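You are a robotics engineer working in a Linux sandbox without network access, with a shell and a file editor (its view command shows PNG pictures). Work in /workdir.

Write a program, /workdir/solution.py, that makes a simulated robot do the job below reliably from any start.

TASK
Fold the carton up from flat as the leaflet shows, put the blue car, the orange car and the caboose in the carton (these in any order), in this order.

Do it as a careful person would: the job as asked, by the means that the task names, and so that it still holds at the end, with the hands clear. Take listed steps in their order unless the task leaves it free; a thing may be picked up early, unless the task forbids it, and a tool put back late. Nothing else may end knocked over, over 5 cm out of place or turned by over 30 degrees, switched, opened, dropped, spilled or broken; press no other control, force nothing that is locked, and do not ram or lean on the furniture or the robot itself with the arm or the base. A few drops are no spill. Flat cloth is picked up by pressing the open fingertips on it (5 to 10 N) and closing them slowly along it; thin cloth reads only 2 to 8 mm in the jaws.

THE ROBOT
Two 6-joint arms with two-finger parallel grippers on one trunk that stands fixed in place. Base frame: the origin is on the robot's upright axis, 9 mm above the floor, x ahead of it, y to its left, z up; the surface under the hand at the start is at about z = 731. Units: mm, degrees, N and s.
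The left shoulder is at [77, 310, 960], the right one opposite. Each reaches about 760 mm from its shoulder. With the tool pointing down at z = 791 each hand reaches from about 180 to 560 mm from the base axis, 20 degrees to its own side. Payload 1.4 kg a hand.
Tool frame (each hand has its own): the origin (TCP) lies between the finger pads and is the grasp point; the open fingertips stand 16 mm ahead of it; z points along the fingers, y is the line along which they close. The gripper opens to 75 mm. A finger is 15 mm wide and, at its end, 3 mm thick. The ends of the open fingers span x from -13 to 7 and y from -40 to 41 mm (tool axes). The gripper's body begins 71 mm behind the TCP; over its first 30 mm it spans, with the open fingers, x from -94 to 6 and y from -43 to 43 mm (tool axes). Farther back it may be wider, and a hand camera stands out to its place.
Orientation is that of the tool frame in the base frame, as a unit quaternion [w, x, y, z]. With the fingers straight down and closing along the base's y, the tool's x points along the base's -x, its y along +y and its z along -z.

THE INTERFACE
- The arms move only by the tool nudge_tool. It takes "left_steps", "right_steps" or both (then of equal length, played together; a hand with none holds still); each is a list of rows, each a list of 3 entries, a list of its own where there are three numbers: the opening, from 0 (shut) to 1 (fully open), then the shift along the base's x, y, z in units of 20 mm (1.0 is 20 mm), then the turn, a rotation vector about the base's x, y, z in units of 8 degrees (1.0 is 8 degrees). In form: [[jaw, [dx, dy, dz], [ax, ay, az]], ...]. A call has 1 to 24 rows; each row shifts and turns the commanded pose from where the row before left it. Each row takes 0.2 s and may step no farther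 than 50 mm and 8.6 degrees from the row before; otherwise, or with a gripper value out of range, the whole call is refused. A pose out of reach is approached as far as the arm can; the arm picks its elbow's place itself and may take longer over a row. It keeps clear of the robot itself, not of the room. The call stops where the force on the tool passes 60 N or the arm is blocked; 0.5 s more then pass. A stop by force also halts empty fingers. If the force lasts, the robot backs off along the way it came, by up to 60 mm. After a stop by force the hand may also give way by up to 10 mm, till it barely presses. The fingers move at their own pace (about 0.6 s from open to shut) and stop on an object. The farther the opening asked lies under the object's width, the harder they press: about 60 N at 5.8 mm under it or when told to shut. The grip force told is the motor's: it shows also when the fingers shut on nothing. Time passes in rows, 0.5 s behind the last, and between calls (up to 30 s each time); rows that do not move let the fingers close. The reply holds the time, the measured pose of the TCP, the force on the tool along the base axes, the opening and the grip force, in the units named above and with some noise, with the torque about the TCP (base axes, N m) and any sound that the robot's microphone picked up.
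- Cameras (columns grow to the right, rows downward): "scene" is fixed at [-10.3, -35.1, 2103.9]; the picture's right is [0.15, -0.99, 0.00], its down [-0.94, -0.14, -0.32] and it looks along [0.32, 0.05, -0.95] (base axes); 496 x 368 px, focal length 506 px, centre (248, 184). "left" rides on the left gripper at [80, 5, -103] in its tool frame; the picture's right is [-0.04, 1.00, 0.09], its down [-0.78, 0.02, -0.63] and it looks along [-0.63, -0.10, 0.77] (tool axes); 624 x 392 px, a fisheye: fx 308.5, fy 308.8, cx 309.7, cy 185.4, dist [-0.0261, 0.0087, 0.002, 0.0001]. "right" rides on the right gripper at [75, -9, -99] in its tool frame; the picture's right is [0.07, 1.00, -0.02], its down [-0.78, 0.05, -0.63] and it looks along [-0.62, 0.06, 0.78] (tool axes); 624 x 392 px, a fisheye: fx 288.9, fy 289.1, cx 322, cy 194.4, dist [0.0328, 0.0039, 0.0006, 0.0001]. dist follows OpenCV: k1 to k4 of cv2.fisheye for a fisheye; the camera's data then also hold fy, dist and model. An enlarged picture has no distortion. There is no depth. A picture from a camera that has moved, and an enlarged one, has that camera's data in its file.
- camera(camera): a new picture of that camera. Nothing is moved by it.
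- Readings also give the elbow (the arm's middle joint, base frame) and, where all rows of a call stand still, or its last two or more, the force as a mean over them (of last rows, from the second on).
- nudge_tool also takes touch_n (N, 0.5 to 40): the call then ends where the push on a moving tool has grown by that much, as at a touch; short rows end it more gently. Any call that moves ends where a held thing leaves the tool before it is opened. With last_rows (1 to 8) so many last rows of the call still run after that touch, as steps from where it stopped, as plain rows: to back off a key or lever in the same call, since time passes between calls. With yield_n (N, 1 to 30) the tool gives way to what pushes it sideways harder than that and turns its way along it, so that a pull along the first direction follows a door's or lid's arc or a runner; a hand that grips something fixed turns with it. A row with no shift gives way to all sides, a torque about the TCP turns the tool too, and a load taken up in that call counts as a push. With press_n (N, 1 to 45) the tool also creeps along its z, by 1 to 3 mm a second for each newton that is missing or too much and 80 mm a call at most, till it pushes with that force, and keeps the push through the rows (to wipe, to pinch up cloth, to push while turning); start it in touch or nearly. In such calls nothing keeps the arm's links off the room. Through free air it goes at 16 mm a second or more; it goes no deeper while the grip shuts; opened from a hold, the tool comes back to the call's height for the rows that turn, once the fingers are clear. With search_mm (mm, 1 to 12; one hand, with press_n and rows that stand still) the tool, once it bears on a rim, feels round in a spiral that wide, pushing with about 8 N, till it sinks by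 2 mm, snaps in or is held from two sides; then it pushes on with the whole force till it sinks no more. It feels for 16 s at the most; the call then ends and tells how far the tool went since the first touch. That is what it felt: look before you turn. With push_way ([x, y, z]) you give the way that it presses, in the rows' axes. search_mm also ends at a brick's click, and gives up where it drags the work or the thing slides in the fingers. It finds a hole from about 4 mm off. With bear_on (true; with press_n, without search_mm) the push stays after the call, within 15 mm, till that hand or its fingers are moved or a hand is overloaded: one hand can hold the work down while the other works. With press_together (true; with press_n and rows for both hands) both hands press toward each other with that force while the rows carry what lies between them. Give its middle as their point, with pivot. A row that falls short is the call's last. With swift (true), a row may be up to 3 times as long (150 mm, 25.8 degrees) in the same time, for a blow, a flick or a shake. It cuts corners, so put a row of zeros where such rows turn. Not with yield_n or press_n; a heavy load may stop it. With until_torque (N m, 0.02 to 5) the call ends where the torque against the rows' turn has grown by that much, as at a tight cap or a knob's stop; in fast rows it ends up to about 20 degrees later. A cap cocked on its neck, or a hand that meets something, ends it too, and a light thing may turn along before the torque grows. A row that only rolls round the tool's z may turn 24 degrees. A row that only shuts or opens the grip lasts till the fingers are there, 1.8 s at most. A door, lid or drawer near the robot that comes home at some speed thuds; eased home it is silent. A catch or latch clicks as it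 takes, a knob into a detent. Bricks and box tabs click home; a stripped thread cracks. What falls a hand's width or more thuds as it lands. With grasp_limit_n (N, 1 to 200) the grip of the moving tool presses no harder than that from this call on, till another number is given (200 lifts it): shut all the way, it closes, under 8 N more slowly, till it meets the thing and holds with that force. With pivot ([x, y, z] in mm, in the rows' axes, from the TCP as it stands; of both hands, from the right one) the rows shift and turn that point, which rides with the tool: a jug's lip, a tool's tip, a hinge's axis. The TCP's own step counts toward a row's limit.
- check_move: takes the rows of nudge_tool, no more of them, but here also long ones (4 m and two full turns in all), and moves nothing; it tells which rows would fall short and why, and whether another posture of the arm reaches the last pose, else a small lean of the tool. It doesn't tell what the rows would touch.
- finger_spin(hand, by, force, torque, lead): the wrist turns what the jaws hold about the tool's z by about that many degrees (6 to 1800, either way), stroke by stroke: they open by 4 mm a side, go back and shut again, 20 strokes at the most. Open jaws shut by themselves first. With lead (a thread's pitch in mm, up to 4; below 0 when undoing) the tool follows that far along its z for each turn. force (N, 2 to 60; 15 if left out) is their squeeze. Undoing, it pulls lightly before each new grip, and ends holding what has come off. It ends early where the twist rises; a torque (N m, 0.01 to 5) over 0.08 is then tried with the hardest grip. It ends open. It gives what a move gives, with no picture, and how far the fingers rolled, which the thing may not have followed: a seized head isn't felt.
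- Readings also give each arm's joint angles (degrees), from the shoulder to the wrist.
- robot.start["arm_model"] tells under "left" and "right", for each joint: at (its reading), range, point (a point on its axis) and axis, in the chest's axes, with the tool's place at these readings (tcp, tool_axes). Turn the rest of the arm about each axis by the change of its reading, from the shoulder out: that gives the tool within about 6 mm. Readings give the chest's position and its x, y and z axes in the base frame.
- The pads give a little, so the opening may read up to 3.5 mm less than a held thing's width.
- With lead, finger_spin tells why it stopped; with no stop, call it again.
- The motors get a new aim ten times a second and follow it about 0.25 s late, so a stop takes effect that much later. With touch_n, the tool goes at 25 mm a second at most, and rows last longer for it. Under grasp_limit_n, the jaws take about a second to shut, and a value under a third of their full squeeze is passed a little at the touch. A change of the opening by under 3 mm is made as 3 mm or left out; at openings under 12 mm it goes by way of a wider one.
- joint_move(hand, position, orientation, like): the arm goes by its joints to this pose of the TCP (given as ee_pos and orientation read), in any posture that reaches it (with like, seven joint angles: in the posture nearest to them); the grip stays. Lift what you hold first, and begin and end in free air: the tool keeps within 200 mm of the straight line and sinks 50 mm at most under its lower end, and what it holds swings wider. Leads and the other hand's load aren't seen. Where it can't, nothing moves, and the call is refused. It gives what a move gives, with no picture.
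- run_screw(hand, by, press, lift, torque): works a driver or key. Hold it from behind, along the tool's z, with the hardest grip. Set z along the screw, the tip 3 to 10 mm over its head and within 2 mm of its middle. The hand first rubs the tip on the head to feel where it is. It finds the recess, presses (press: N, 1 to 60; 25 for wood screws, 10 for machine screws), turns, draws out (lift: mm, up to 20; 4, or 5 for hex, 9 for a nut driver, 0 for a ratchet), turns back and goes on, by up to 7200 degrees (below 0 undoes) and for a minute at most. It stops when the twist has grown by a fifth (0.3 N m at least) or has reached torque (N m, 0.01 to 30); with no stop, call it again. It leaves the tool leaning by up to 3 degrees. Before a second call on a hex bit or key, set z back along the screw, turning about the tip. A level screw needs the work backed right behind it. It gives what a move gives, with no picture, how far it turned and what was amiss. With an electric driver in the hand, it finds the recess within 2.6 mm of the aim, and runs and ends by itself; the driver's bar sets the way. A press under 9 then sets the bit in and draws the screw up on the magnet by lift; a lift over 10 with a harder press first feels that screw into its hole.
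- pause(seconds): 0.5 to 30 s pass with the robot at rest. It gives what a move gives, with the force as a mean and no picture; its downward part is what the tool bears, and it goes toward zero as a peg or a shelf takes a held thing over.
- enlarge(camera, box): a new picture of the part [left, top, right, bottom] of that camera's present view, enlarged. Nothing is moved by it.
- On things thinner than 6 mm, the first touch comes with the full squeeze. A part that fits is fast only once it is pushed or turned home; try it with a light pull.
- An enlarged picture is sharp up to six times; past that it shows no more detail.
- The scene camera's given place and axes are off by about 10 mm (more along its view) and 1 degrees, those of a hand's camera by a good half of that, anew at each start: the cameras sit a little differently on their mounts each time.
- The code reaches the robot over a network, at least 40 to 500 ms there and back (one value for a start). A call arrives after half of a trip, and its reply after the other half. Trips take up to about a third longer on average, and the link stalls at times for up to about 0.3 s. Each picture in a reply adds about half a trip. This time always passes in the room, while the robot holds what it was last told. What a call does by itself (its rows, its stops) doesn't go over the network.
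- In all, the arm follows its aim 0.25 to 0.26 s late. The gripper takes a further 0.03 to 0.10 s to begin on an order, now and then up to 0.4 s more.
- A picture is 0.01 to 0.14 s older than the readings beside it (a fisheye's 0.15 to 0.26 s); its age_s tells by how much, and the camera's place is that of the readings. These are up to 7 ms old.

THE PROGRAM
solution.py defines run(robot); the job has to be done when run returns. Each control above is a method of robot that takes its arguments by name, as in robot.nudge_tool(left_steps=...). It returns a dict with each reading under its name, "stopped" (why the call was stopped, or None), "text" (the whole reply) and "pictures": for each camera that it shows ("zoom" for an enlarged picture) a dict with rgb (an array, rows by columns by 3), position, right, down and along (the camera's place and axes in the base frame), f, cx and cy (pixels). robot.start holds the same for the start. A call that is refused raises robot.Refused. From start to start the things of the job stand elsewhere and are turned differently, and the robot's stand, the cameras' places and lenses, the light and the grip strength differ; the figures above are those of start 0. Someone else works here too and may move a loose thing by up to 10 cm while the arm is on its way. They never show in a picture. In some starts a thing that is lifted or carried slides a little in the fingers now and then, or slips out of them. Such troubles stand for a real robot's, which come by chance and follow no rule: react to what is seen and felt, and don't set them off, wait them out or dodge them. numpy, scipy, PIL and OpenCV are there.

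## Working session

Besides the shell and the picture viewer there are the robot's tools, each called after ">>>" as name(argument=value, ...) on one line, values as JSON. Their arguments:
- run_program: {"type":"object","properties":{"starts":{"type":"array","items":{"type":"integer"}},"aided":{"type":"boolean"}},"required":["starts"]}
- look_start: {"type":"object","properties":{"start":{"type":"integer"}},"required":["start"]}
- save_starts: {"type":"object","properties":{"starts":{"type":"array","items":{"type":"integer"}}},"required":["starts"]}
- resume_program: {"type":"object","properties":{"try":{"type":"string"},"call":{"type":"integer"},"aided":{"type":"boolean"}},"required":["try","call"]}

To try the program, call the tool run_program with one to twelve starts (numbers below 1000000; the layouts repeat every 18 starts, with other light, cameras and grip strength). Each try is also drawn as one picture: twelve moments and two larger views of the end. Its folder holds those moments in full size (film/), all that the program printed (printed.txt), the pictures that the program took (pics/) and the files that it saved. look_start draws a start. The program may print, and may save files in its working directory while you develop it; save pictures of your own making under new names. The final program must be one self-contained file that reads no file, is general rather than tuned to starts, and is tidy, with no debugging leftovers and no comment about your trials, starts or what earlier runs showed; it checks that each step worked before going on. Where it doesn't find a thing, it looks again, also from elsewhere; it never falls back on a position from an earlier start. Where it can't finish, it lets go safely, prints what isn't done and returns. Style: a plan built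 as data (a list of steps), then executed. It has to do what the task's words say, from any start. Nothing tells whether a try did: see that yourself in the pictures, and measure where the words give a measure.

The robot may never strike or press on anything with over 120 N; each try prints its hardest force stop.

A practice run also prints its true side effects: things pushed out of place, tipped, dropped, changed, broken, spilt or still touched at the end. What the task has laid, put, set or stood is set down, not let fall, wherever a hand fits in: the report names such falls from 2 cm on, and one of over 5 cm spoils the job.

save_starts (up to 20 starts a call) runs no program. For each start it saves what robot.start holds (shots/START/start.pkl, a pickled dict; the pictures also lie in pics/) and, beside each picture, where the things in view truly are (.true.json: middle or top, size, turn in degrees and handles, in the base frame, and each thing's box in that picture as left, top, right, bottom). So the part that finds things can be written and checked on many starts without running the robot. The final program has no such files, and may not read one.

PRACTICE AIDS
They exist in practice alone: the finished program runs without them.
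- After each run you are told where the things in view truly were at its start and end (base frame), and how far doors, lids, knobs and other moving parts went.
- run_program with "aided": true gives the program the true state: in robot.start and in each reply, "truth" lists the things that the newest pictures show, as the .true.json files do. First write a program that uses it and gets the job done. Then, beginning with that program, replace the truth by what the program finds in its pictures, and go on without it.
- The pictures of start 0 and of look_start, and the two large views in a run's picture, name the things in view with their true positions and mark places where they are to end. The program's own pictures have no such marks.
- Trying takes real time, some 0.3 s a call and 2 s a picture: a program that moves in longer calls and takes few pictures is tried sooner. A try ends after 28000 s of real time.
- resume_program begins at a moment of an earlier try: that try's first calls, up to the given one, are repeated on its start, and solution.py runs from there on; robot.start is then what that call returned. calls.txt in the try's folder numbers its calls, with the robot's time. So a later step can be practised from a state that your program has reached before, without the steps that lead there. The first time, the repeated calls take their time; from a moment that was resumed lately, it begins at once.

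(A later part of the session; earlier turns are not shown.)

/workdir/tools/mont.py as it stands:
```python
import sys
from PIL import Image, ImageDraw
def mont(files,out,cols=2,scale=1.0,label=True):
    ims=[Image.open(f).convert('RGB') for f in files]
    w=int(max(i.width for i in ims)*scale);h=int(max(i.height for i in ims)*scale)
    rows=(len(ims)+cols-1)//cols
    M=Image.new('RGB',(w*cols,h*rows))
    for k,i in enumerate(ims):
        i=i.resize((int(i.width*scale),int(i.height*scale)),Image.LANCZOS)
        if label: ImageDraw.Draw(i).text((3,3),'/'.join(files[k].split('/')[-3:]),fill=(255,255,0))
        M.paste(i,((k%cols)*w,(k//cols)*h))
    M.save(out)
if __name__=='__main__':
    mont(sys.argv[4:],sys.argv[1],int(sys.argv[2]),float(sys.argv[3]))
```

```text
truly, at the start (base frame, mm): carton middle [413.0, 116.0, 757.0], turned -77.0 degrees; blue car middle [362.0, -189.0, 780.0], turned -115.0 degrees; carton inside top [417.0, 117.0, 759.0], turned -77.0 degrees; orange car middle [508.0, -278.0, 778.0], turned 120.0 degrees; caboose middle [432.0, 466.0, 783.0], turned 179.0 degrees; carton left front ear middle [273.0, 233.0, 757.0], turned to 0.0 degrees (shut 90.0, open 0.0); carton right front ear middle [337.0, -49.0, 757.0], turned to 0.0 degrees (shut 90.0, open 0.0); carton left outer wall middle [382.0, 254.0, 757.0], turned to 0.0 degrees (shut 90.0, open 0.0); carton left wall top middle [374.0, 288.0, 757.0], turned to 0.0 degrees (shut 90.0, open 0.0); carton left inner wall middle [367.0, 320.0, 757.0], turned to 0.0 degrees (shut 90.0, open 0.0); carton front wall middle [303.0, 92.0, 757.0], turned to 0.0 degrees (shut 90.0, open 0.0); stock box kit board middle [409.0, 113.0, 751.0], turned -82.0 degrees; carton left back ear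 middle [489.0, 282.0, 757.0], turned to 0.0 degrees (shut 90.0, open 0.0); carton right outer wall middle [444.0, -22.0, 757.0], turned to 0.0 degrees (shut 90.0, open 0.0); carton right wall top middle [451.0, -55.0, 757.0], turned to 0.0 degrees (shut 90.0, open 0.0); carton right inner wall middle [459.0, -87.0, 757.0], turned to 0.0 degrees (shut 90.0, open 0.0)
truly, at the end (base frame, mm): carton middle [407.0, 111.0, 757.0], turned -76.0 degrees; blue car middle [350.0, 99.0, 783.0], turned -73.0 degrees; orange car middle [403.0, 105.0, 784.0], turned -76.0 degrees; caboose middle [454.0, 119.0, 786.0], turned 104.0 degrees; carton left wall top middle [381.0, 215.0, 818.0], turned to 92.2 degrees (shut 90.0, open 0.0); carton left outer wall middle [380.0, 219.0, 788.0], turned to 89.6 degrees (shut 90.0, open 0.0); carton left inner wall middle [382.0, 212.0, 788.0], turned to 87.1 degrees (shut 90.0, open 0.0); carton front wall middle [328.0, 91.0, 788.0], turned to 89.3 degrees (shut 90.0, open 0.0); stock box kit board middle [409.0, 112.0, 751.0], turned -82.0 degrees; carton back wall middle [487.0, 131.0, 788.0], turned to 89.2 degrees (shut 90.0, open 0.0); carton right wall top middle [433.0, 6.0, 818.0], turned to 90.8 degrees (shut 90.0, open 0.0); carton right inner wall middle [432.0, 10.0, 788.0], turned to 88.5 degrees (shut 90.0, open 0.0); carton right outer wall middle [434.0, 3.0, 788.0], turned to 89.5 degrees (shut 90.0, open 0.0)
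truly, parts that move: carton left front ear turns from 90 (shut) to 0 (open) degrees: 0 at the start, -5.4 to 90 on the way, 89.7 at the end; carton right front ear turns from 90 (shut) to 0 (open) degrees: 0 at the start, -5.4 to 94.8 on the way, 89.7 at the end; carton left outer wall turns from 90 (shut) to 0 (open) degrees: 0 at the start, 0 to 90.4 on the way, 89.6 at the end; carton left wall top turns from 90 (shut) to 0 (open) degrees: 0 at the start, -0.3 to 99.6 on the way, 92.2 at the end; carton left inner wall turns from 90 (shut) to 0 (open) degrees: 0 at the start, -2.1 to 110.7 on the way, 87.1 at the end; carton front wall turns from 90 (shut) to 0 (open) degrees: 0 at the start, 0 to 97.2 on the way, 89.3 at the end; carton left back ear turns from 90 (shut) to 0 (open) degrees: 0 at the start, -0.8 to 110.7 on the way, 89.7 at the end; carton right outer wall turns from 90 (shut) to 0 (open) degrees: 0 at the start, 0 to 90.4 on the way, 89.5 at the end
While trying to put the cars in the carton: a pose was out of reach

start 110: the program ran to its end; ended at 1391 s after 658 calls; force stops 0; side effects: none; picture: runs/106_start110/film.png
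truly, at the start (base frame, mm): carton middle [350.0, 186.0, 746.0], turned -71.0 degrees; blue car middle [420.0, -76.0, 769.0], turned -148.0 degrees; carton inside top [353.0, 188.0, 748.0], turned -71.0 degrees; orange car middle [550.0, -147.0, 770.0], turned -179.0 degrees; caboose middle [273.0, 508.0, 772.0], turned 123.0 degrees; carton left outer wall middle [304.0, 320.0, 746.0], turned to 0.0 degrees (shut 90.0, open 0.0); stock box kit board middle [347.0, 184.0, 740.0], turned -75.0 degrees; carton left wall top middle [293.0, 353.0, 746.0], turned to 0.0 degrees (shut 90.0, open 0.0); carton left back ear middle [408.0, 359.0, 746.0], turned to 0.0 degrees (shut 90.0, open 0.0); carton back wall middle [456.0, 222.0, 746.0], turned to 0.0 degrees (shut 90.0, open 0.0); carton left inner wall middle [283.0, 384.0, 746.0], turned to 0.0 degrees (shut 90.0, open 0.0); carton left front ear middle [198.0, 288.0, 746.0], turned to 0.0 degrees (shut 90.0, open 0.0); carton front wall middle [243.0, 150.0, 746.0], turned to 0.0 degrees (shut 90.0, open 0.0); caboose first wheelset middle [301.0, 464.0, 751.0], turned to -0.0 degrees (shut 0.0, open 360.0); carton right outer wall middle [395.0, 52.0, 746.0], turned to 0.0 degrees (shut 90.0, open 0.0); stock box leaflet middle [632.0, 258.0, 869.0], turned -80.0 degrees
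truly, at the end (base frame, mm): carton middle [374.0, 79.0, 746.0], turned -89.0 degrees; blue car middle [322.0, 83.0, 772.0], turned -89.0 degrees; orange car middle [375.0, 81.0, 773.0], turned -90.0 degrees; caboose middle [423.0, 73.0, 775.0], turned 91.0 degrees; carton left wall top middle [373.0, 187.0, 808.0], turned to 89.6 degrees (shut 90.0, open 0.0); carton left outer wall middle [373.0, 190.0, 777.0], turned to 89.5 degrees (shut 90.0, open 0.0); carton left inner wall middle [373.0, 183.0, 777.0], turned to 89.8 degrees (shut 90.0, open 0.0); stock box kit board middle [346.0, 184.0, 740.0], turned -75.0 degrees; carton front wall middle [293.0, 78.0, 777.0], turned to 89.2 degrees (shut 90.0, open 0.0); carton right wall top middle [376.0, -28.0, 807.0], turned to 90.5 degrees (shut 90.0, open 0.0); carton right front ear middle [331.0, -29.0, 776.0], turned to 89.7 degrees (shut 90.0, open 0.0); carton right outer wall middle [376.0, -32.0, 777.0], turned to 89.5 degrees (shut 90.0, open 0.0); carton right inner wall middle [376.0, -25.0, 777.0], turned to 88.8 degrees (shut 90.0, open 0.0); carton back wall middle [457.0, 80.0, 777.0], turned to 88.8 degrees (shut 90.0, open 0.0); stock box leaflet middle [632.0, 258.0, 869.0], turned -80.0 degrees
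truly, parts that move: carton left outer wall turns from 90 (shut) to 0 (open) degrees: 0 at the start, 0 to 90.4 on the way, 89.5 at the end; carton left wall top turns from 90 (shut) to 0 (open) degrees: 0 at the start, 0 to 99.5 on the way, 89.6 at the end; carton left back ear turns from 90 (shut) to 0 (open) degrees: 0 at the start, -1 to 114.4 on the way, 89.7 at the end; carton back wall turns from 90 (shut) to 0 (open) degrees: 0 at the start, 0 to 97.4 on the way, 88.8 at the end; carton left inner wall turns from 90 (shut) to 0 (open) degrees: 0 at the start, -1.3 to 114.3 on the way, 89.8 at the end; carton left front ear turns from 90 (shut) to 0 (open) degrees: 0 at the start, -0.9 to 92.2 on the way, 89.7 at the end; carton front wall turns from 90 (shut) to 0 (open) degrees: 0 at the start, 0 to 93.4 on the way, 89.2 at the end; caboose first wheelset turns from 0 (shut) to 360 (open) degrees: -0 at the start, -2.8 to -0 on the way, -2.8 at the end

start 111: the program ran to its end; ended at 1368 s after 617 calls; force stops 0; side effects: none; picture: runs/106_start111/film.png
truly, at the start (base frame, mm): carton middle [477.0, 129.0, 744.0], turned -65.0 degrees; blue car middle [599.0, -104.0, 767.0], turned -152.0 degrees; carton inside top [481.0, 130.0, 746.0], turned -65.0 degrees; orange car middle [642.0, -293.0, 751.0], turned 3.0 degrees; caboose middle [451.0, 430.0, 768.0], turned 173.0 degrees; carton left front ear middle [316.0, 213.0, 744.0], turned to 0.0 degrees (shut 90.0, open 0.0); carton left outer wall middle [418.0, 257.0, 744.0], turned to 0.0 degrees (shut 90.0, open 0.0); carton left wall top middle [403.0, 288.0, 744.0], turned to -0.0 degrees (shut 90.0, open 0.0); carton left inner wall middle [389.0, 318.0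, 744.0], turned to -0.0 degrees (shut 90.0, open 0.0); carton front wall middle [376.0, 82.0, 744.0], turned to -0.0 degrees (shut 90.0, open 0.0); stock box kit board middle [472.0, 127.0, 738.0], turned -75.0 degrees; carton left back ear middle [517.0, 307.0, 744.0], turned to 0.0 degrees (shut 90.0, open 0.0); carton back wall middle [579.0, 176.0, 744.0], turned to -0.0 degrees (shut 90.0, open 0.0); carton right front ear middle [438.0, -49.0, 744.0], turned to 0.0 degrees (shut 90.0, open 0.0); carton right outer wall middle [537.0, 0.0, 744.0], turned to 0.0 degrees (shut 90.0, open 0.0); orange car first wheelset middle [584.0, -276.0, 751.0], turned to -2.3 degrees (shut 0.0, open 360.0)
truly, at the end (base frame, mm): carton middle [448.0, 81.0, 744.0], turned -91.0 degrees; blue car middle [452.0, 80.0, 770.0], turned -90.0 degrees; carton inside top [452.0, 81.0, 746.0], turned -91.0 degrees; orange car middle [404.0, 87.0, 763.0], turned 88.0 degrees; caboose middle [496.0, 83.0, 771.0], turned -91.0 degrees; carton left front ear middle [406.0, 190.0, 774.0], turned to 89.7 degrees (shut 90.0, open 0.0); carton left wall top middle [451.0, 189.0, 805.0], turned to 92.4 degrees (shut 90.0, open 0.0); carton left outer wall middle [451.0, 192.0, 775.0], turned to 89.6 degrees (shut 90.0, open 0.0); carton left inner wall middle [450.0, 185.0, 775.0], turned to 87.0 degrees (shut 90.0, open 0.0); carton front wall middle [366.0, 83.0, 775.0], turned to 89.2 degrees (shut 90.0, open 0.0); stock box kit board middle [473.0, 127.0, 738.0], turned -75.0 degrees; carton right wall top middle [445.0, -27.0, 805.0], turned to 91.3 degrees (shut 90.0, open 0.0); carton right outer wall middle [445.0, -30.0, 775.0], turned to 89.5 degrees (shut 90.0, open 0.0); carton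 right inner wall middle [445.0, -23.0, 775.0], turned to 88.0 degrees (shut 90.0, open 0.0); carton back wall middle [530.0, 79.0, 775.0], turned to 89.2 degrees (shut 90.0, open 0.0)
truly, parts that move: carton left front ear turns from 90 (shut) to 0 (open) degrees: 0 at the start, -1.4 to 109.5 on the way, 89.7 at the end; carton left outer wall turns from 90 (shut) to 0 (open) degrees: 0 at the start, 0 to 90.4 on the way, 89.6 at the end; carton left wall top turns from 90 (shut) to 0 (open) degrees: -0 at the start, -0.1 to 99.7 on the way, 92.4 at the end; carton left inner wall turns from 90 (shut) to 0 (open) degrees: -0 at the start, -1.7 to 112.4 on the way, 87 at the end; carton front wall turns from 90 (shut) to 0 (open) degrees: -0 at the start, -0 to 98.4 on the way, 89.2 at the end; carton left back ear turns from 90 (shut) to 0 (open) degrees: 0 at the start, -4 to 106.1 on the way, 89.7 at the end; carton back wall turns from 90 (shut) to 0 (open) degrees: -0 at the start, -0 to 104.1 on the way, 89.2 at the end; carton right front ear turns from 90 (shut) to 0 (open) degrees: 0 at the start, -1.4 to 91.2 on the way, 89.7 at the end

start 112: the program ran to its end; ended at 2263 s after 1033 calls; force stops 3, the hardest at 77 N; side effects: none; picture: runs/106_start112/film.png
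truly, at the start (base frame, mm): carton middle [268.0, 178.0, 746.0], turned -59.0 degrees; blue car middle [423.0, -67.0, 769.0], turned -108.0 degrees; carton inside top [272.0, 180.0, 747.0], turned -59.0 degrees; orange car middle [394.0, -191.0, 770.0], turned -169.0 degrees; caboose middle [209.0, 483.0, 770.0], turned -151.0 degrees; carton right front ear middle [247.0, -3.0, 746.0], turned to 0.0 degrees (shut 90.0, open 0.0); carton left outer wall middle [195.0, 299.0, 746.0], turned to 0.0 degrees (shut 90.0, open 0.0); carton left back ear middle [289.0, 359.0, 746.0], turned to 0.0 degrees (shut 90.0, open 0.0); carton right wall top middle [358.0, 27.0, 746.0], turned to 0.0 degrees (shut 90.0, open 0.0); carton right outer wall middle [341.0, 56.0, 746.0], turned to 0.0 degrees (shut 90.0, open 0.0); carton left wall top middle [178.0, 328.0, 746.0], turned to -0.0 degrees (shut 90.0, open 0.0); carton right inner wall middle [375.0, -1.0, 746.0], turned to 0.0 degrees (shut 90.0, open 0.0); carton back wall middle [364.0, 235.0, 746.0], turned to 0.0 degrees (shut 90.0, open 0.0); carton left inner wall middle [161.0, 357.0, 746.0], turned to -0.0 degrees (shut 90.0, open 0.0); stock box kit board middle [266.0, 177.0, 740.0], turned -59.0 degrees; carton front wall middle [172.0, 120.0, 746.0], turned to 0.0 degrees (shut 90.0, open 0.0)
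truly, at the end (base frame, mm): carton middle [369.0, 52.0, 746.0], turned -91.0 degrees; blue car middle [422.0, 61.0, 772.0], turned -94.0 degrees; carton inside top [373.0, 52.0, 747.0], turned -91.0 degrees; orange car middle [321.0, 55.0, 773.0], turned -91.0 degrees; caboose middle [365.0, 51.0, 773.0], turned 89.0 degrees; carton left wall top middle [370.0, 159.0, 807.0], turned to 87.1 degrees (shut 90.0, open 0.0); carton left outer wall middle [370.0, 163.0, 776.0], turned to 89.5 degrees (shut 90.0, open 0.0); carton left inner wall middle [370.0, 156.0, 777.0], turned to 92.2 degrees (shut 90.0, open 0.0); stock box kit board middle [266.0, 176.0, 740.0], turned -59.0 degrees; carton right wall top middle [368.0, -56.0, 806.0], turned to 94.9 degrees (shut 90.0, open 0.0); carton right front ear middle [323.0, -56.0, 775.0], turned to 89.7 degrees (shut 90.0, open 0.0); carton right outer wall middle [368.0, -59.0, 776.0], turned to 89.6 degrees (shut 90.0, open 0.0); carton right inner wall middle [368.0, -53.0, 776.0], turned to 85.4 degrees (shut 90.0, open 0.0); stock box leaflet middle [591.0, 262.0, 868.0], turned -65.0 degrees; carton front wall middle [287.0, 52.0, 776.0], turned to 89.4 degrees (shut 90.0, open 0.0); carton back wall middle [451.0, 51.0, 776.0], turned to 89.2 degrees (shut 90.0, open 0.0)
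truly, parts that move: carton right front ear turns from 90 (shut) to 0 (open) degrees: 0 at the start, -4.9 to 134.3 on the way, 89.7 at the end; carton left outer wall turns from 90 (shut) to 0 (open) degrees: 0 at the start, 0 to 91.3 on the way, 89.5 at the end; carton left back ear turns from 90 (shut) to 0 (open) degrees: 0 at the start, -10 to 110.2 on the way, 89.7 at the end; carton right wall top turns from 90 (shut) to 0 (open) degrees: 0 at the start, 0 to 147.8 on the way, 94.9 at the end; carton right outer wall turns from 90 (shut) to 0 (open) degrees: 0 at the start, -7.3 to 90.4 on the way, 89.6 at the end; carton left wall top turns from 90 (shut) to 0 (open) degrees: -0 at the start, -0 to 88.6 on the way, 87.1 at the end; carton right inner wall turns from 90 (shut) to 0 (open) degrees: 0 at the start, -4.3 to 111.5 on the way, 85.4 at the end; carton back wall turns from 90 (shut) to 0 (open) degrees: 0 at the start, 0 to 107.8 on the way, 89.2 at the end
While trying to roll the side walls over till their tabs click: stopped in row 12 (left hand): the force on the tool passed its limit at 66 N (the readings are from after the stop); the commanded pose is now the measured one
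While trying to roll the side walls over till their tabs click: stopped in row 7 (left hand): the force on the tool passed its limit at 70 N (the readings are from after the stop); the commanded pose is now the measured one
While trying to roll the side walls over till their tabs click: stopped in row 7 (left hand): the force on the tool passed its limit at 77 N (the readings are from after the stop); the commanded pose is now the measured one
While trying to roll the side walls over till their tabs click: the side wall doesn't close

start 113: the program ran to its end; ended at 1458 s after 702 calls; force stops 0; side effects: none; picture: runs/106_start113/film.png
truly, at the start (base frame, mm): carton middle [340.0, 102.0, 748.0], turned -78.0 degrees; blue car middle [335.0, -260.0, 771.0], turned -85.0 degrees; carton inside top [344.0, 103.0, 750.0], turned -78.0 degrees; orange car middle [496.0, -282.0, 769.0], turned 163.0 degrees; caboose middle [325.0, 433.0, 772.0], turned -107.0 degrees; stock box kit board middle [342.0, 100.0, 742.0], turned -79.0 degrees; carton left outer wall middle [312.0, 241.0, 748.0], turned to 0.0 degrees (shut 90.0, open 0.0); carton front wall middle [230.0, 79.0, 748.0], turned to 0.0 degrees (shut 90.0, open 0.0); carton right front ear middle [261.0, -62.0, 748.0], turned to 0.0 degrees (shut 90.0, open 0.0); carton left front ear middle [203.0, 221.0, 748.0], turned to 0.0 degrees (shut 90.0, open 0.0); carton left wall top middle [305.0, 274.0, 748.0], turned to 0.0 degrees (shut 90.0, open 0.0); carton back wall middle [450.0, 124.0, 748.0], turned to 0.0 degrees (shut 90.0, open 0.0); carton right wall top middle [375.0, -70.0, 748.0], turned to 0.0 degrees (shut 90.0, open 0.0); carton right outer wall middle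 [368.0, -37.0, 748.0], turned to 0.0 degrees (shut 90.0, open 0.0); carton left inner wall middle [299.0, 306.0, 748.0], turned to 0.0 degrees (shut 90.0, open 0.0); carton left back ear middle [420.0, 266.0, 748.0], turned to 0.0 degrees (shut 90.0, open 0.0)
truly, at the end (base frame, mm): carton middle [412.0, 4.0, 748.0], turned -91.0 degrees; blue car middle [359.0, 9.0, 774.0], turned -91.0 degrees; carton inside top [416.0, 4.0, 750.0], turned -91.0 degrees; orange car middle [412.0, 15.0, 775.0], turned -91.0 degrees; caboose middle [460.0, 2.0, 775.0], turned 89.0 degrees; carton left wall top middle [414.0, 112.0, 809.0], turned to 93.2 degrees (shut 90.0, open 0.0); carton left outer wall middle [414.0, 115.0, 779.0], turned to 89.6 degrees (shut 90.0, open 0.0); carton left inner wall middle [414.0, 108.0, 779.0], turned to 86.1 degrees (shut 90.0, open 0.0); carton right wall top middle [411.0, -103.0, 809.0], turned to 93.7 degrees (shut 90.0, open 0.0); stock box kit board middle [342.0, 101.0, 742.0], turned -79.0 degrees; carton right outer wall middle [411.0, -107.0, 779.0], turned to 89.6 degrees (shut 90.0, open 0.0); carton right inner wall middle [411.0, -100.0, 779.0], turned to 85.6 degrees (shut 90.0, open 0.0); carton front wall middle [330.0, 5.0, 779.0], turned to 89.4 degrees (shut 90.0, open 0.0); carton back wall middle [494.0, 3.0, 779.0], turned to 89.2 degrees (shut 90.0, open 0.0)
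truly, parts that move: carton left outer wall turns from 90 (shut) to 0 (open) degrees: 0 at the start, 0 to 90.4 on the way, 89.6 at the end; carton front wall turns from 90 (shut) to 0 (open) degrees: 0 at the start, 0 to 95.2 on the way, 89.4 at the end; carton right front ear turns from 90 (shut) to 0 (open) degrees: 0 at the start, -8.7 to 98.4 on the way, 89.7 at the end; carton left front ear turns from 90 (shut) to 0 (open) degrees: 0 at the start, -8.7 to 90.1 on the way, 89.7 at the end; carton left wall top turns from 90 (shut) to 0 (open) degrees: 0 at the start, 0 to 99.6 on the way, 93.2 at the end; carton back wall turns from 90 (shut) to 0 (open) degrees: 0 at the start, 0 to 97.9 on the way, 89.2 at the end; carton right wall top turns from 90 (shut) to 0 (open) degrees: 0 at the start, 0 to 99.9 on the way, 93.7 at the end; carton right outer wall turns from 90 (shut) to 0 (open) degrees: 0 at the start, 0 to 90.4 on the way, 89.6 at the end
While trying to fold the four ears in: the carton isn't where it was

start 114: the program ran to its end; ended at 1298 s after 672 calls; force stops 0; side effects: none; picture: runs/106_start114/film.png
truly, at the start (base frame, mm): carton middle [317.0, 74.0, 758.0], turned -93.0 degrees; blue car middle [414.0, -189.0, 781.0], turned -164.0 degrees; carton inside top [321.0, 74.0, 759.0], turned -93.0 degrees; orange car middle [340.0, -328.0, 778.0], turned 137.0 degrees; caboose middle [287.0, 415.0, 781.0], turned -91.0 degrees; carton left outer wall middle [323.0, 215.0, 758.0], turned to 0.0 degrees (shut 90.0, open 0.0); carton left wall top middle [325.0, 249.0, 758.0], turned to 0.0 degrees (shut 90.0, open 0.0); stock box kit board middle [317.0, 74.0, 752.0], turned -93.0 degrees; carton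 left front ear middle [213.0, 223.0, 758.0], turned to 0.0 degrees (shut 90.0, open 0.0); carton front wall middle [205.0, 79.0, 758.0], turned to 0.0 degrees (shut 90.0, open 0.0); carton left inner wall middle [326.0, 282.0, 758.0], turned to 0.0 degrees (shut 90.0, open 0.0); carton left back ear middle [434.0, 213.0, 758.0], turned to 0.0 degrees (shut 90.0, open 0.0); carton back wall middle [429.0, 69.0, 758.0], turned to 0.0 degrees (shut 90.0, open 0.0); caboose fourth wheelset middle [286.0, 368.0, 761.0], turned to -0.0 degrees (shut 0.0, open 360.0); carton right outer wall middle [310.0, -67.0, 758.0], turned to 0.0 degrees (shut 90.0, open 0.0); carton right front ear middle [199.0, -65.0, 758.0], turned to 0.0 degrees (shut 90.0, open 0.0)
truly, at the end (base frame, mm): carton middle [342.0, 82.0, 758.0], turned -108.0 degrees; blue car middle [341.0, 83.0, 784.0], turned -108.0 degrees; carton inside top [346.0, 81.0, 759.0], turned -108.0 degrees; orange car middle [294.0, 100.0, 785.0], turned -107.0 degrees; caboose middle [387.0, 70.0, 784.0], turned -109.0 degrees; carton left front ear middle [334.0, 198.0, 787.0], turned to 89.7 degrees (shut 90.0, open 0.0); carton left wall top middle [377.0, 184.0, 818.0], turned to 93.7 degrees (shut 90.0, open 0.0); carton left outer wall middle [378.0, 187.0, 788.0], turned to 89.6 degrees (shut 90.0, open 0.0); carton left inner wall middle [375.0, 180.0, 788.0], turned to 85.7 degrees (shut 90.0, open 0.0); carton left back ear middle [419.0, 170.0, 788.0], turned to 89.7 degrees (shut 90.0, open 0.0); carton front wall middle [265.0, 108.0, 788.0], turned to 89.3 degrees (shut 90.0, open 0.0); stock box kit board middle [317.0, 74.0, 752.0], turned -93.0 degrees; carton right wall top middle [308.0, -20.0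, 819.0], turned to 89.7 degrees (shut 90.0, open 0.0); carton back wall middle [420.0, 56.0, 788.0], turned to 89.0 degrees (shut 90.0, open 0.0); carton right outer wall middle [307.0, -24.0, 788.0], turned to 89.5 degrees (shut 90.0, open 0.0); carton right inner wall middle [310.0, -17.0, 789.0], turned to 89.6 degrees (shut 90.0, open 0.0)
truly, parts that move: carton left outer wall turns from 90 (shut) to 0 (open) degrees: 0 at the start, 0 to 90.4 on the way, 89.6 at the end; carton left wall top turns from 90 (shut) to 0 (open) degrees: 0 at the start, 0 to 99.5 on the way, 93.7 at the end; carton left front ear turns from 90 (shut) to 0 (open) degrees: 0 at the start, -5.3 to 90.5 on the way, 89.7 at the end; carton front wall turns from 90 (shut) to 0 (open) degrees: 0 at the start, 0 to 93.4 on the way, 89.3 at the end; carton left inner wall turns from 90 (shut) to 0 (open) degrees: 0 at the start, 0 to 112.1 on the way, 85.7 at the end; carton left back ear turns from 90 (shut) to 0 (open) degrees: 0 at the start, -1 to 111.8 on the way, 89.7 at the end; carton back wall turns from 90 (shut) to 0 (open) degrees: 0 at the start, 0 to 102.2 on the way, 89 at the end; caboose fourth wheelset turns from 0 (shut) to 360 (open) degrees: -0 at the start, -29.3 to -0 on the way, -29.3 at the end
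While trying to put the cars in the carton: the blue car isn't in the fingers

start 115: the program ran to its end; ended at 1578 s after 745 calls; force stops 0; side effects: none; picture: runs/106_start115/film.png
truly, at the start (base frame, mm): carton middle [374.0, 164.0, 757.0], turned -85.0 degrees; blue car middle [480.0, -115.0, 780.0], turned 42.0 degrees; carton inside top [378.0, 165.0, 759.0], turned -85.0 degrees; orange car middle [344.0, -164.0, 781.0], turned 82.0 degrees; caboose middle [494.0, 480.0, 781.0], turned -152.0 degrees; carton right front ear middle [275.0, 11.0, 757.0], turned to 0.0 degrees (shut 90.0, open 0.0); carton left outer wall middle [362.0, 305.0, 757.0], turned to 0.0 degrees (shut 90.0, open 0.0); carton left wall top middle [360.0, 339.0, 757.0], turned to -0.0 degrees (shut 90.0, open 0.0); carton left front ear middle [252.0, 299.0, 757.0], turned to 0.0 degrees (shut 90.0, open 0.0); stock box kit board middle [372.0, 167.0, 751.0], turned -89.0 degrees; carton right wall top middle [388.0, -11.0, 757.0], turned to -0.0 degrees (shut 90.0, open 0.0); carton left inner wall middle [357.0, 372.0, 757.0], turned to -0.0 degrees (shut 90.0, open 0.0); carton right outer wall middle [386.0, 23.0, 757.0], turned to 0.0 degrees (shut 90.0, open 0.0); carton right inner wall middle [391.0, -44.0, 757.0], turned to -0.0 degrees (shut 90.0, open 0.0); carton front wall middle [262.0, 155.0, 757.0], turned to -0.0 degrees (shut 90.0, open 0.0); carton left back ear middle [473.0, 317.0, 757.0], turned to 0.0 degrees (shut 90.0, open 0.0)
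truly, at the end (base frame, mm): carton middle [410.0, 114.0, 757.0], turned -91.0 degrees; blue car middle [356.0, 123.0, 783.0], turned 92.0 degrees; carton inside top [414.0, 114.0, 759.0], turned -91.0 degrees; orange car middle [408.0, 116.0, 784.0], turned 89.0 degrees; caboose middle [458.0, 110.0, 784.0], turned 89.0 degrees; carton left wall top middle [413.0, 222.0, 818.0], turned to 90.6 degrees (shut 90.0, open 0.0); carton left outer wall middle [413.0, 225.0, 788.0], turned to 89.5 degrees (shut 90.0, open 0.0); carton left inner wall middle [413.0, 218.0, 788.0], turned to 88.7 degrees (shut 90.0, open 0.0); stock box kit board middle [372.0, 167.0, 751.0], turned -89.0 degrees; carton front wall middle [328.0, 116.0, 788.0], turned to 89.3 degrees (shut 90.0, open 0.0); carton back wall middle [492.0, 112.0, 788.0], turned to 89.2 degrees (shut 90.0, open 0.0); carton right wall top middle [408.0, 7.0, 818.0], turned to 89.2 degrees (shut 90.0, open 0.0); carton right outer wall middle [408.0, 3.0, 788.0], turned to 89.5 degrees (shut 90.0, open 0.0); carton right inner wall middle [408.0, 10.0, 788.0], turned to 90.1 degrees (shut 90.0, open 0.0)
truly, parts that move: carton right front ear turns from 90 (shut) to 0 (open) degrees: 0 at the start, -5.1 to 92.9 on the way, 89.7 at the end; carton left outer wall turns from 90 (shut) to 0 (open) degrees: 0 at the start, 0 to 90.4 on the way, 89.5 at the end; carton left wall top turns from 90 (shut) to 0 (open) degrees: -0 at the start, -0.4 to 100.2 on the way, 90.6 at the end; carton left front ear turns from 90 (shut) to 0 (open) degrees: 0 at the start, -5.1 to 108.3 on the way, 89.7 at the end; carton right wall top turns from 90 (shut) to 0 (open) degrees: -0 at the start, -0 to 99.7 on the way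, 89.2 at the end; carton left inner wall turns from 90 (shut) to 0 (open) degrees: -0 at the start, -3.1 to 115.6 on the way, 88.7 at the end; carton right outer wall turns from 90 (shut) to 0 (open) degrees: 0 at the start, 0 to 90.4 on the way, 89.5 at the end; carton right inner wall turns from 90 (shut) to 0 (open) degrees: -0 at the start, -0.9 to 113.8 on the way, 90.1 at the end
While trying to roll the side walls over till their tabs click: something props the inner wall up
While trying to roll the side walls over till their tabs click: the inner wall doesn't tip over
While trying to roll the side walls over till their tabs click: the inner wall doesn't tip over

start 116: the program ran to its end; ended at 1194 s after 635 calls; force stops 0; side effects: none; picture: runs/106_start116/film.png
truly, at the start (base frame, mm): carton middle [468.0, 16.0, 741.0], turned -111.0 degrees; blue car middle [434.0, -283.0, 764.0], turned -21.0 degrees; carton inside top [472.0, 15.0, 743.0], turned -111.0 degrees; orange car middle [401.0, -400.0, 762.0], turned -61.0 degrees; caboose middle [490.0, 347.0, 766.0], turned -65.0 degrees; carton right inner wall middle [392.0, -178.0, 741.0], turned to 0.0 degrees (shut 90.0, open 0.0); carton right wall top middle [404.0, -147.0, 741.0], turned to 0.0 degrees (shut 90.0, open 0.0); carton front wall middle [364.0, 57.0, 741.0], turned to -0.0 degrees (shut 90.0, open 0.0); carton right outer wall middle [416.0, -116.0, 741.0], turned to -0.0 degrees (shut 90.0, open 0.0); carton left front ear middle [418.0, 191.0, 741.0], turned to -0.0 degrees (shut 90.0, open 0.0); orange car first wheelset middle [373.0, -348.0, 747.0], turned to 6.2 degrees (shut 0.0, open 360.0); carton right front ear middle [312.0,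 -78.0, 741.0], turned to 0.0 degrees (shut 90.0, open 0.0); carton right back ear middle [518.0, -159.0, 741.0], turned to -0.0 degrees (shut 90.0, open 0.0); stock box kit board middle [464.0, 19.0, 735.0], turned -102.0 degrees; carton left outer wall middle [520.0, 148.0, 741.0], turned to -0.0 degrees (shut 90.0, open 0.0); carton left wall top middle [532.0, 179.0, 741.0], turned to 0.0 degrees (shut 90.0, open 0.0)
truly, at the end (base frame, mm): carton middle [444.0, 16.0, 741.0], turned -77.0 degrees; blue car middle [496.0, 23.0, 767.0], turned -78.0 degrees; carton inside top [448.0, 16.0, 743.0], turned -77.0 degrees; orange car middle [445.0, 12.0, 768.0], turned -77.0 degrees; caboose middle [396.0, 6.0, 769.0], turned -76.0 degrees; carton left wall top middle [420.0, 120.0, 802.0], turned to 92.8 degrees (shut 90.0, open 0.0); carton left outer wall middle [419.0, 124.0, 772.0], turned to 89.6 degrees (shut 90.0, open 0.0); carton left inner wall middle [421.0, 117.0, 772.0], turned to 86.5 degrees (shut 90.0, open 0.0); carton right front ear middle [425.0, -99.0, 771.0], turned to 89.7 degrees (shut 90.0, open 0.0); carton right wall top middle [469.0, -89.0, 802.0], turned to 92.5 degrees (shut 90.0, open 0.0); carton right outer wall middle [470.0, -93.0, 772.0], turned to 89.6 degrees (shut 90.0, open 0.0); carton right inner wall middle [468.0, -86.0, 772.0], turned to 86.8 degrees (shut 90.0, open 0.0); carton front wall middle [365.0, -3.0, 772.0], turned to 89.2 degrees (shut 90.0, open 0.0); stock box kit board middle [464.0, 19.0, 735.0], turned -102.0 degrees; carton back wall middle [524.0, 34.0, 772.0], turned to 89.4 degrees (shut 90.0, open 0.0)
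truly, parts that move: carton right inner wall turns from 90 (shut) to 0 (open) degrees: 0 at the start, -1.5 to 110.5 on the way, 86.8 at the end; carton right wall top turns from 90 (shut) to 0 (open) degrees: 0 at the start, 0 to 99.7 on the way, 92.5 at the end; carton front wall turns from 90 (shut) to 0 (open) degrees: -0 at the start, -0 to 102.1 on the way, 89.2 at the end; carton right outer wall turns from 90 (shut) to 0 (open) degrees: -0 at the start, -0 to 90.4 on the way, 89.6 at the end; carton left front ear turns from 90 (shut) to 0 (open) degrees: -0 at the start, -7.3 to 97.3 on the way, 89.7 at the end; orange car first wheelset turns from 0 (shut) to 360 (open) degrees: 6.2 at the start, 6.2 to 8 on the way, 8 at the end; carton right front ear turns from 90 (shut) to 0 (open) degrees: 0 at the start, -7.3 to 91.6 on the way, 89.7 at the end; carton right back ear turns from 90 (shut) to 0 (open) degrees: -0 at the start, -1 to 112 on the way, 89.7 at the end

start 117: the program ran to its end; ended at 1533 s after 709 calls; force stops 0; side effects: none; picture: runs/106_start117/film.png
truly, at the start (base frame, mm): carton middle [319.0, 146.0, 752.0], turned -91.0 degrees; blue car middle [378.0, -144.0, 775.0], turned 6.0 degrees; carton inside top [323.0, 146.0, 753.0], turned -91.0 degrees; orange car middle [302.0, -242.0, 776.0], turned 10.0 degrees; caboose middle [399.0, 519.0, 774.0], turned 168.0 degrees; carton left outer wall middle [321.0, 288.0, 752.0], turned to 0.0 degrees (shut 90.0, open 0.0); carton left wall top middle [322.0, 322.0, 752.0], turned to 0.0 degrees (shut 90.0, open 0.0); carton left inner wall middle [322.0, 355.0, 752.0], turned to 0.0 degrees (shut 90.0, open 0.0); carton left front ear middle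 [210.0, 292.0, 752.0], turned to 0.0 degrees (shut 90.0, open 0.0); carton right wall top middle [317.0, -29.0, 752.0], turned to 0.0 degrees (shut 90.0, open 0.0); carton right outer wall middle [317.0, 5.0, 752.0], turned to 0.0 degrees (shut 90.0, open 0.0); stock box kit board middle [319.0, 142.0, 746.0], turned -89.0 degrees; carton right inner wall middle [317.0, -62.0, 752.0], turned to 0.0 degrees (shut 90.0, open 0.0); carton right front ear middle [207.0, 3.0, 752.0], turned to 0.0 degrees (shut 90.0, open 0.0); carton left back ear middle [432.0, 290.0, 752.0], turned to 0.0 degrees (shut 90.0, open 0.0); carton front wall middle [207.0, 148.0, 752.0], turned to 0.0 degrees (shut 90.0, open 0.0)
truly, at the end (base frame, mm): carton middle [380.0, 51.0, 752.0], turned -91.0 degrees; blue car middle [382.0, 62.0, 778.0], turned 90.0 degrees; carton inside top [384.0, 51.0, 753.0], turned -91.0 degrees; orange car middle [326.0, 52.0, 779.0], turned 90.0 degrees; caboose middle [433.0, 57.0, 777.0], turned 88.0 degrees; carton left wall top middle [382.0, 159.0, 813.0], turned to 81.2 degrees (shut 90.0, open 0.0); carton left outer wall middle [382.0, 162.0, 782.0], turned to 89.6 degrees (shut 90.0, open 0.0); carton left inner wall middle [382.0, 155.0, 784.0], turned to 98.0 degrees (shut 90.0, open 0.0); stock box kit board middle [319.0, 143.0, 746.0], turned -89.0 degrees; carton right wall top middle [379.0, -56.0, 813.0], turned to 91.0 degrees (shut 90.0, open 0.0); carton right front ear middle [334.0, -56.0, 781.0], turned to 89.7 degrees (shut 90.0, open 0.0); carton right outer wall middle [379.0, -60.0, 782.0], turned to 89.5 degrees (shut 90.0, open 0.0); carton right inner wall middle [379.0, -53.0, 782.0], turned to 88.3 degrees (shut 90.0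, open 0.0); carton front wall middle [298.0, 52.0, 782.0], turned to 89.3 degrees (shut 90.0, open 0.0); carton back wall middle [462.0, 50.0, 782.0], turned to 89.0 degrees (shut 90.0, open 0.0); stock box leaflet middle [674.0, 136.0, 874.0], turned -78.0 degrees
truly, parts that move: carton left outer wall turns from 90 (shut) to 0 (open) degrees: 0 at the start, 0 to 90.5 on the way, 89.6 at the end; carton left wall top turns from 90 (shut) to 0 (open) degrees: 0 at the start, 0 to 99.3 on the way, 81.2 at the end; carton left inner wall turns from 90 (shut) to 0 (open) degrees: 0 at the start, -0.8 to 111 on the way, 98 at the end; carton left front ear turns from 90 (shut) to 0 (open) degrees: 0 at the start, -3 to 92 on the way, 89.7 at the end; carton right wall top turns from 90 (shut) to 0 (open) degrees: 0 at the start, 0 to 99.8 on the way, 91 at the end; carton right outer wall turns from 90 (shut) to 0 (open) degrees: 0 at the start, 0 to 90.4 on the way, 89.5 at the end; carton right inner wall turns from 90 (shut) to 0 (open) degrees: 0 at the start, -2.5 to 108.6 on the way, 88.3 at the end; carton right front ear turns from 90 (shut) to 0 (open) degrees: 0 at the start, -3 to 90 on the way, 89.7 at the end
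While trying to put the cars in the carton: the blue car isn't in the fingers
```

```bash
cd /workdir; for s in 112 117; do ls runs/106_start$s/pics | grep png | tail -2; done; python3 tools/mont.py tmp/m.png 2 1.0 $(for s in 112 117; do ls runs/106_start$s/pics/*.png | sort -V | tail -2; done)
```

```text
991_right.png
997_right.png
764_left.png
766_right.png
```

View /workdir/tmp/m.png

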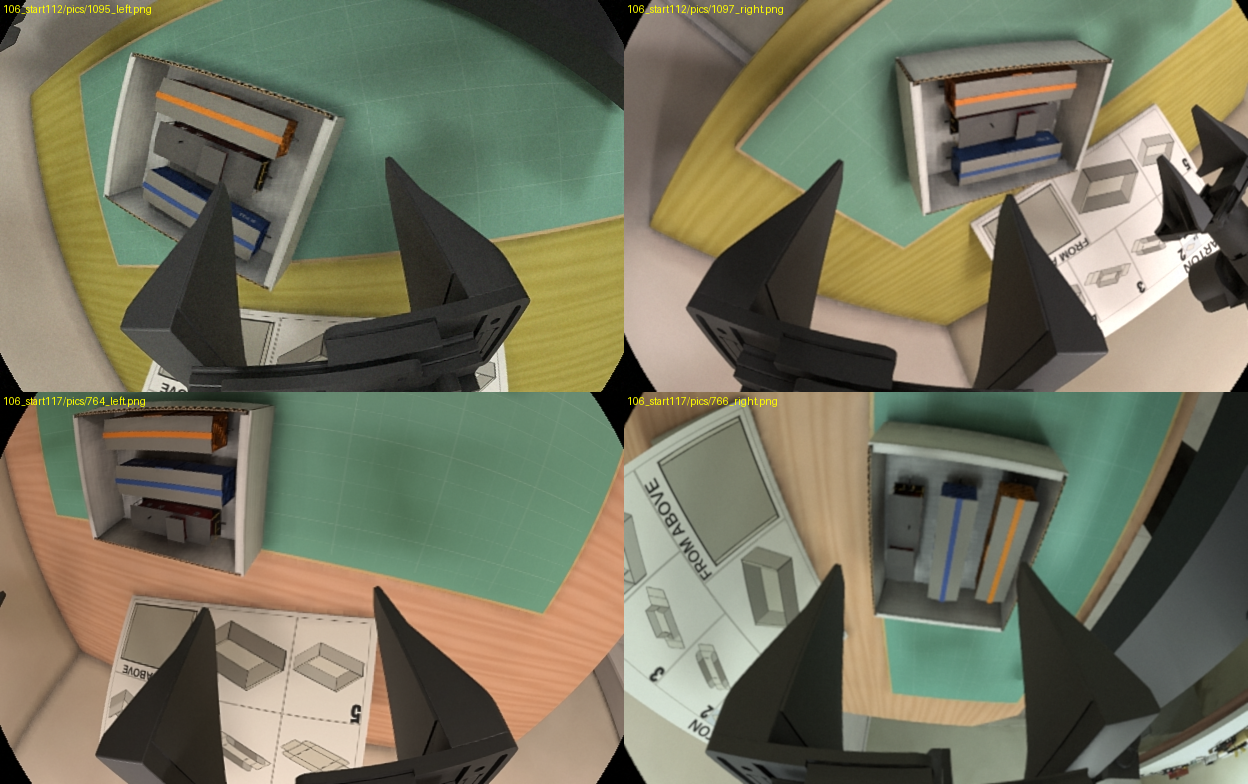

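```bash
cd /workdir && sed -n '/^class Folder/,$p' src/70_folding.py
```

```text
class Folder:
    """Bends the carton's creases."""

    def __init__(self, rig, space, mover, eyes):
        self.rig, self.space, self.mover, self.eyes = rig, space, mover, eyes
        self.moves = Moves(rig, space)
        self.clicked, self.deeds = set(), {inner: [] for inner in INNERS}

    def arrive(self, option, held=False, later=()):
        """Goes to an option's first waypoint, and moves the option to where that hand then sees the carton."""
        hand = option.hand
        self.mover.travel(hand, [*option.ways, *later], other_stays=held)
        correction = self.eyes.apparent_carton(hand, held) @ np.linalg.inv(self.space.carton)
        ways = [w._replace(pose=correction @ w.pose) for w in option.ways]
        self.rig.settle(hand, ways[0])
        return option._replace(ways=ways)

    def bear_down(self, hand, force, at=TIP):
        """Presses from where the fingers have come to rest, till they sink no further; gives that place of rest."""
        for _ in range(5):
            rest, height = hand.here, hand.reading[2, 3]
            self.rig.move(hand, pushing(rest, at, -force * Z), step=8)
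            if height - hand.reading[2, 3] < 0.4 * (height - hand.command[2, 3]):
                break
        return rest

    def prise(self, wall):
        """One fingertip pins the floor while the other squeezes the wall's edge, and the hand tilts."""
        rig, flat = self.rig, self.space.folds[wall] < FLAT
        _, hand, (_, landed, tilted, clear), angle = self.arrive(*self.moves.pinches(wall))
        frame, shut = self.space.carton @ facing(wall), PINCH_SPAN - 21

        def pressing(waypoint, hook_force, shove, eased=0.0):
            rotation = frame[:3, :3].T @ waypoint.pose[:3, :3]
            pinned = pushing(waypoint._replace(jaw=shut), pad(rotation, PINCH_SPAN, 1), shove * frame[:3, 0] + (eased - HOLD_FORCE) * Z)
            return pushing(pinned, pad(rotation, PINCH_SPAN, -1), hook_force * Z)

        rig.move(hand, landed, step=6)
        bearing = TIP if flat else pad(frame[:3, :3].T @ landed.pose[:3, :3], FULL_JAW, 1)
        self.bear_down(hand, 22, bearing)
        astride = shifted(hand.here, 3 * frame[:3, 0])
        closing = [pressing(astride, hook_force * flat, 4) for hook_force in (-5, -5, -4, -3, -2, -2)]
        rig.move(hand, closing[0]._replace(jaw=FULL_JAW), *closing[1:], grasp_limit_n=10)
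        DBG('close', hand, frame, -1)
        rotation = frame[:3, :3].T @ hand.pose[:3, :3]
        pin = pad(rotation, hand.width + 3, 1)
        pivot, eased = within(frame, carry(hand.pose, pin)), 0.0
        for tilts in np.split(np.r_[1, np.linspace(3, angle, 7)], (4, 6)):
            eased += max(0, hand.force[2] - HOLD_FORCE)
            rig.move(hand, *[pressing(way(frame, pivot, turn(Y, tilt) @ rotation, shut, pin), 3, 10 * sin(tilt), eased) for tilt in tilts])
        DBG('tilt', hand, frame, -1)
        if shut + 2 < hand.width < FULL_JAW - 3:
            self.space.folds[wall] = sprung_back(self.space.folds[wall] + angle - 2)
        free = shifted(tilted, 7 * Z)
        rig.move(hand, free._replace(jaw=shut), free, free, clear, grasp_limit_n=10)
        DBG('rel', hand, frame, -1)

    def take_hold(self, hold):
        """Lands the holding hand and presses; gives the hold as it was taken."""
        hand, force = hold.hand, -hold.ways[-1].wrench[2]
        self.rig.move(hand, *hold.ways[1:-1], pushing(hold.ways[-2], TIP, -10 * Z), step=10, grasp_limit_n=CARD_GRIP)
        rest = self.bear_down(hand, force)
        DBG('hold', hand, self.space.carton, 0, hold.ways[-1])
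        if hold.choice:
            self.space.folds[hold.choice] = UPRIGHT
        return hold._replace(ways=hold.ways[:-1] + [rest, pushing(rest, TIP, -force * Z)])

    def let_go(self, hold):
        loose = shifted(hold.ways[-3], 8 * Z)
        self.rig.move(hold.hand, hold.ways[-2], loose, loose._replace(jaw=hold.ways[0].jaw), hold.ways[0], step=20)

    def against(self, hold, worker, ways, squeeze=CARD_GRIP):
        """Plays the worker's waypoints while the holder pushes the other way."""
        counter = [pushing(hold.ways[-1], TIP, -0.7 * w.wrench[:3] * (1, 1, 0)) for w in ways]
        for a, b in SPLIT(ways):
            self.rig.play({worker: ways[a:b], hold.hand: counter[a:b]}, step=9, grasp_limit_n=squeeze)
            DBG('w%d' % b, worker, self.space.carton, 0, ways[b - 1])

    def take_places(self, work, hold):
        """One hand takes its hold, and the other comes to the start of its work."""
        hold = self.take_hold(self.arrive(hold))
        return self.arrive(work, held=True), hold

    def sweep(self, work, hold):
        work, hold = self.take_places(work, hold)
        self.against(hold, work.hand, work.ways)
        self.let_go(hold)

    def shift_carton(self, haul):
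        """Takes the carton by a wall and slides it to another place on the board."""
        rig, hand = self.rig, haul.hand
        grip = self.arrive(haul.choice, later=haul.ways)
        rig.move(hand, *grip.ways[1:-2], *[grip.ways[-3]._replace(jaw=0)] * 4, step=10, grasp_limit_n=CARD_GRIP)
        DBG('grip', hand, self.space.carton, 0, grip.ways[-3])
        *path, free, clear = haul.ways
        rig.move(hand, *path, *[shifted(path[-1], -5 * Z)] * 2, step=10, swing=3)
        self.space.move_carton(path[-1].pose @ np.linalg.inv(path[0].pose) @ self.space.carton)
        DBG('haul', hand, self.space.carton, 0, path[-1])
        rig.move(hand, *[shifted(free, 20 * grip.choice.x * self.space.carton[:3, 0])] * 3, clear, step=20)

    def raise_wall(self, wall):
        if self.space.folds[wall] < LIFTED:
            return self.prise(wall)
        self.sweep(*self.moves.wall_sweeps(wall))
        self.space.folds.update(zip(with_ears(wall), (sprung_back(145), -5, -5)))

    def tuck_ear(self, ear):
        self.sweep(*self.moves.ear_sweeps(ear))
        self.space.folds.update({ear: sprung_back(158), Panel("wall", ear.x, 0): 62})

    def get_under(self, outer, work, hold):
        """If the side wall lies flat, the holding hand tips the carton up till the other's fingertip is under it."""
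        rig, gripped, flat = self.rig, hold.ways[-3]._replace(jaw=0), self.space.folds[outer] < 20
        if flat:
            rig.move(hold.hand, *[gripped] * 4, shifted(gripped, 42 * Z), step=10, grasp_limit_n=CARD_GRIP)
        DBG('hoist', hold.hand, self.space.carton, 0)
        rig.move(work.hand, *work.ways[1:3], step=9)
        DBG('under', work.hand, self.space.carton, 0, work.ways[2])
        if flat:
            rig.move(hold.hand, gripped, hold.ways[-1], step=10)
        DBG('down', hold.hand, self.space.carton, 0)

    def raise_side(self, outer):
        work, hold = self.take_places(*self.moves.side_sweeps(outer))
        self.get_under(outer, work, hold)
        self.against(hold, work.hand, work.ways[3:])
        self.let_go(hold)
        self.space.folds.update(zip(side_flap(outer), (sprung_back(105), 25)))

    def roll_side(self, inner):
        work, hold, *further = self.moves.rolls(inner)
        work, hold = self.take_places(work, hold)
        self.get_under(side_flap(inner)[0], work, hold)
        self.against(hold, work.hand, work.ways[3:work.choice])
        self.space.folds.update(zip(whole_side(inner), (90, max(62, self.space.folds[inner]), 90, 90)))
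        for second in further:
            self.let_go(hold)
            hold = self.take_hold(self.arrive(second, held=True))
        *over, down, farther, farthest = work.ways[work.choice:-len(CLOSING) - 1]
        self.against(hold, work.hand, over)
        if work.hand.squeeze > 14 and work.hand.width > 52:
            raise Trouble("the inner wall doesn't tip over")
        self.against(hold, work.hand, [down, farther, farthest])
        if work.hand.pose[2, 3] > work.hand.goal.pose[2, 3] + 14:
            raise Trouble("something props the inner wall up")
        self.space.folds[inner] = 180
        self.seat_tabs(work, hold)

    def reseat_tabs(self, inner):
        self.seat_tabs(*self.take_places(*self.moves.straddles(inner)))

    def wipe_down(self, hand, hold, squeeze):
        """Pushes the shut jaws down a wall, harder each time, till the tabs click; tells whether the pads have slid.

        Rocking the jaws in the wall's plane, where there is room, keeps the pads from sticking.
        """
        rig, start, height, clicks = self.rig, hand.goal, hand.pose[2, 3], self.rig.clicks

        def rocked(angle):
            return pushing(rest._replace(pose=rest.pose @ pose_of(np.zeros(3), turn(Y, angle))), TIP, -WIPE_FORCE * Z)

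        def room(waypoint):
            return min(self.space.margins(hand, [waypoint]).min(), gap_between(swept(hand, [waypoint]), swept(hold.hand, hold.ways[-1:])))

        with suppress(Trouble):
            for _ in range(3):
                rest, push = self.bear_down(hand, WIPE_FORCE), hand.force[2]
                DBG('seat', hand, self.space.carton, 0, start)
                if rig.clicks == clicks:
                    rig.move(hand, *[max(rocked(-8), rocked(8), key=room), rocked(0)] * 2, swing=2.5)
                    DBG('rock', hand, self.space.carton, 0, start)
                if rig.clicks > clicks or push > WIPE_FORCE - 6:
                    break
        self.against(hold, hand, [shifted(start, min(0, hand.pose[2, 3] + 8 - start.pose[2, 3]) * Z)] * 3, squeeze)
        DBG('ease', hand, self.space.carton, 0, start)
        return hand.pose[2, 3] < height - 9

    def seat_tabs(self, work, hold):
        """Closes the doubled wall and wipes the inner wall down, in a grip that is as firm as will still let the pads slide."""
        rig, hand, closing, clicks = self.rig, work.hand, work.ways[-len(CLOSING) - 1:-1], self.rig.clicks
        for first in (0, 12, 9, 12, 6):
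            self.against(hold, hand, closing[first:] + closing[-3:], FULL_GRIP)
            if hand.width < 11 and hand.squeeze < 18:
                break
        if hand.width > 13:
            raise Trouble("the side wall doesn't close")
        slid = self.wipe_down(hand, hold, FULL_GRIP)
        for _ in range(2):
            if rig.clicks == clicks:
                squeeze = float(np.clip(hand.squeeze * (1.7 if slid else 0.6), 8, 36))
                self.against(hold, hand, closing[12:] + [closing[-1]._replace(jaw=0)] * 6, squeeze)
                slid = self.wipe_down(hand, hold, squeeze)
        loose = hand.goal._replace(jaw=22)
        rig.move(hand, loose, loose, shifted(loose, 75 * Z), step=15)
        DBG('off', hand, self.space.carton, 0)
        self.let_go(hold)

    def press_home(self, inner):
        _, hand, (above, on_top, _), _ = self.arrive(*self.moves.presses(inner))
        self.rig.move(hand, on_top, pushing(on_top, TIP, -10 * Z), step=6)
        DBG('land', hand, self.space.carton, 0)
        self.bear_down(hand, HOLD_FORCE)
        DBG('top', hand, self.space.carton, 0)
        self.rig.move(hand, on_top, above, step=12)

    def next_locking(self, inner):
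        """What a side wall needs next to get locked: the moves for it, and the deed."""
        if not is_rolled(inner, self.space.folds):
            return self.moves.rolls, self.roll_side
        if self.deeds[inner][-1:] == [self.press_home]:
            return self.moves.straddles, self.reseat_tabs
        return self.moves.presses, self.press_home

    def lockings(self, inner):
        return self.next_locking(inner)[0](inner)

    def lock_side(self, inner):
        deed, clicks = self.next_locking(inner)[1], self.rig.clicks
        if deed == self.roll_side:
            self.clicked.discard(inner)
            self.deeds[inner].clear()
        try:
            deed(inner)
        finally:
            self.clicked |= {inner} if self.rig.clicks > clicks else set()
        self.deeds[inner].append(deed)

    def lockedness(self, inner):
        """1 for a side that is rolled in and pressed home, and has clicked or stays shut after all that can be done."""
        presses = self.deeds[inner].count(self.press_home)
        return is_rolled(inner, self.space.folds) * (2 + min(presses, 1) + (inner in self.clicked or presses > 2)) / 4
```

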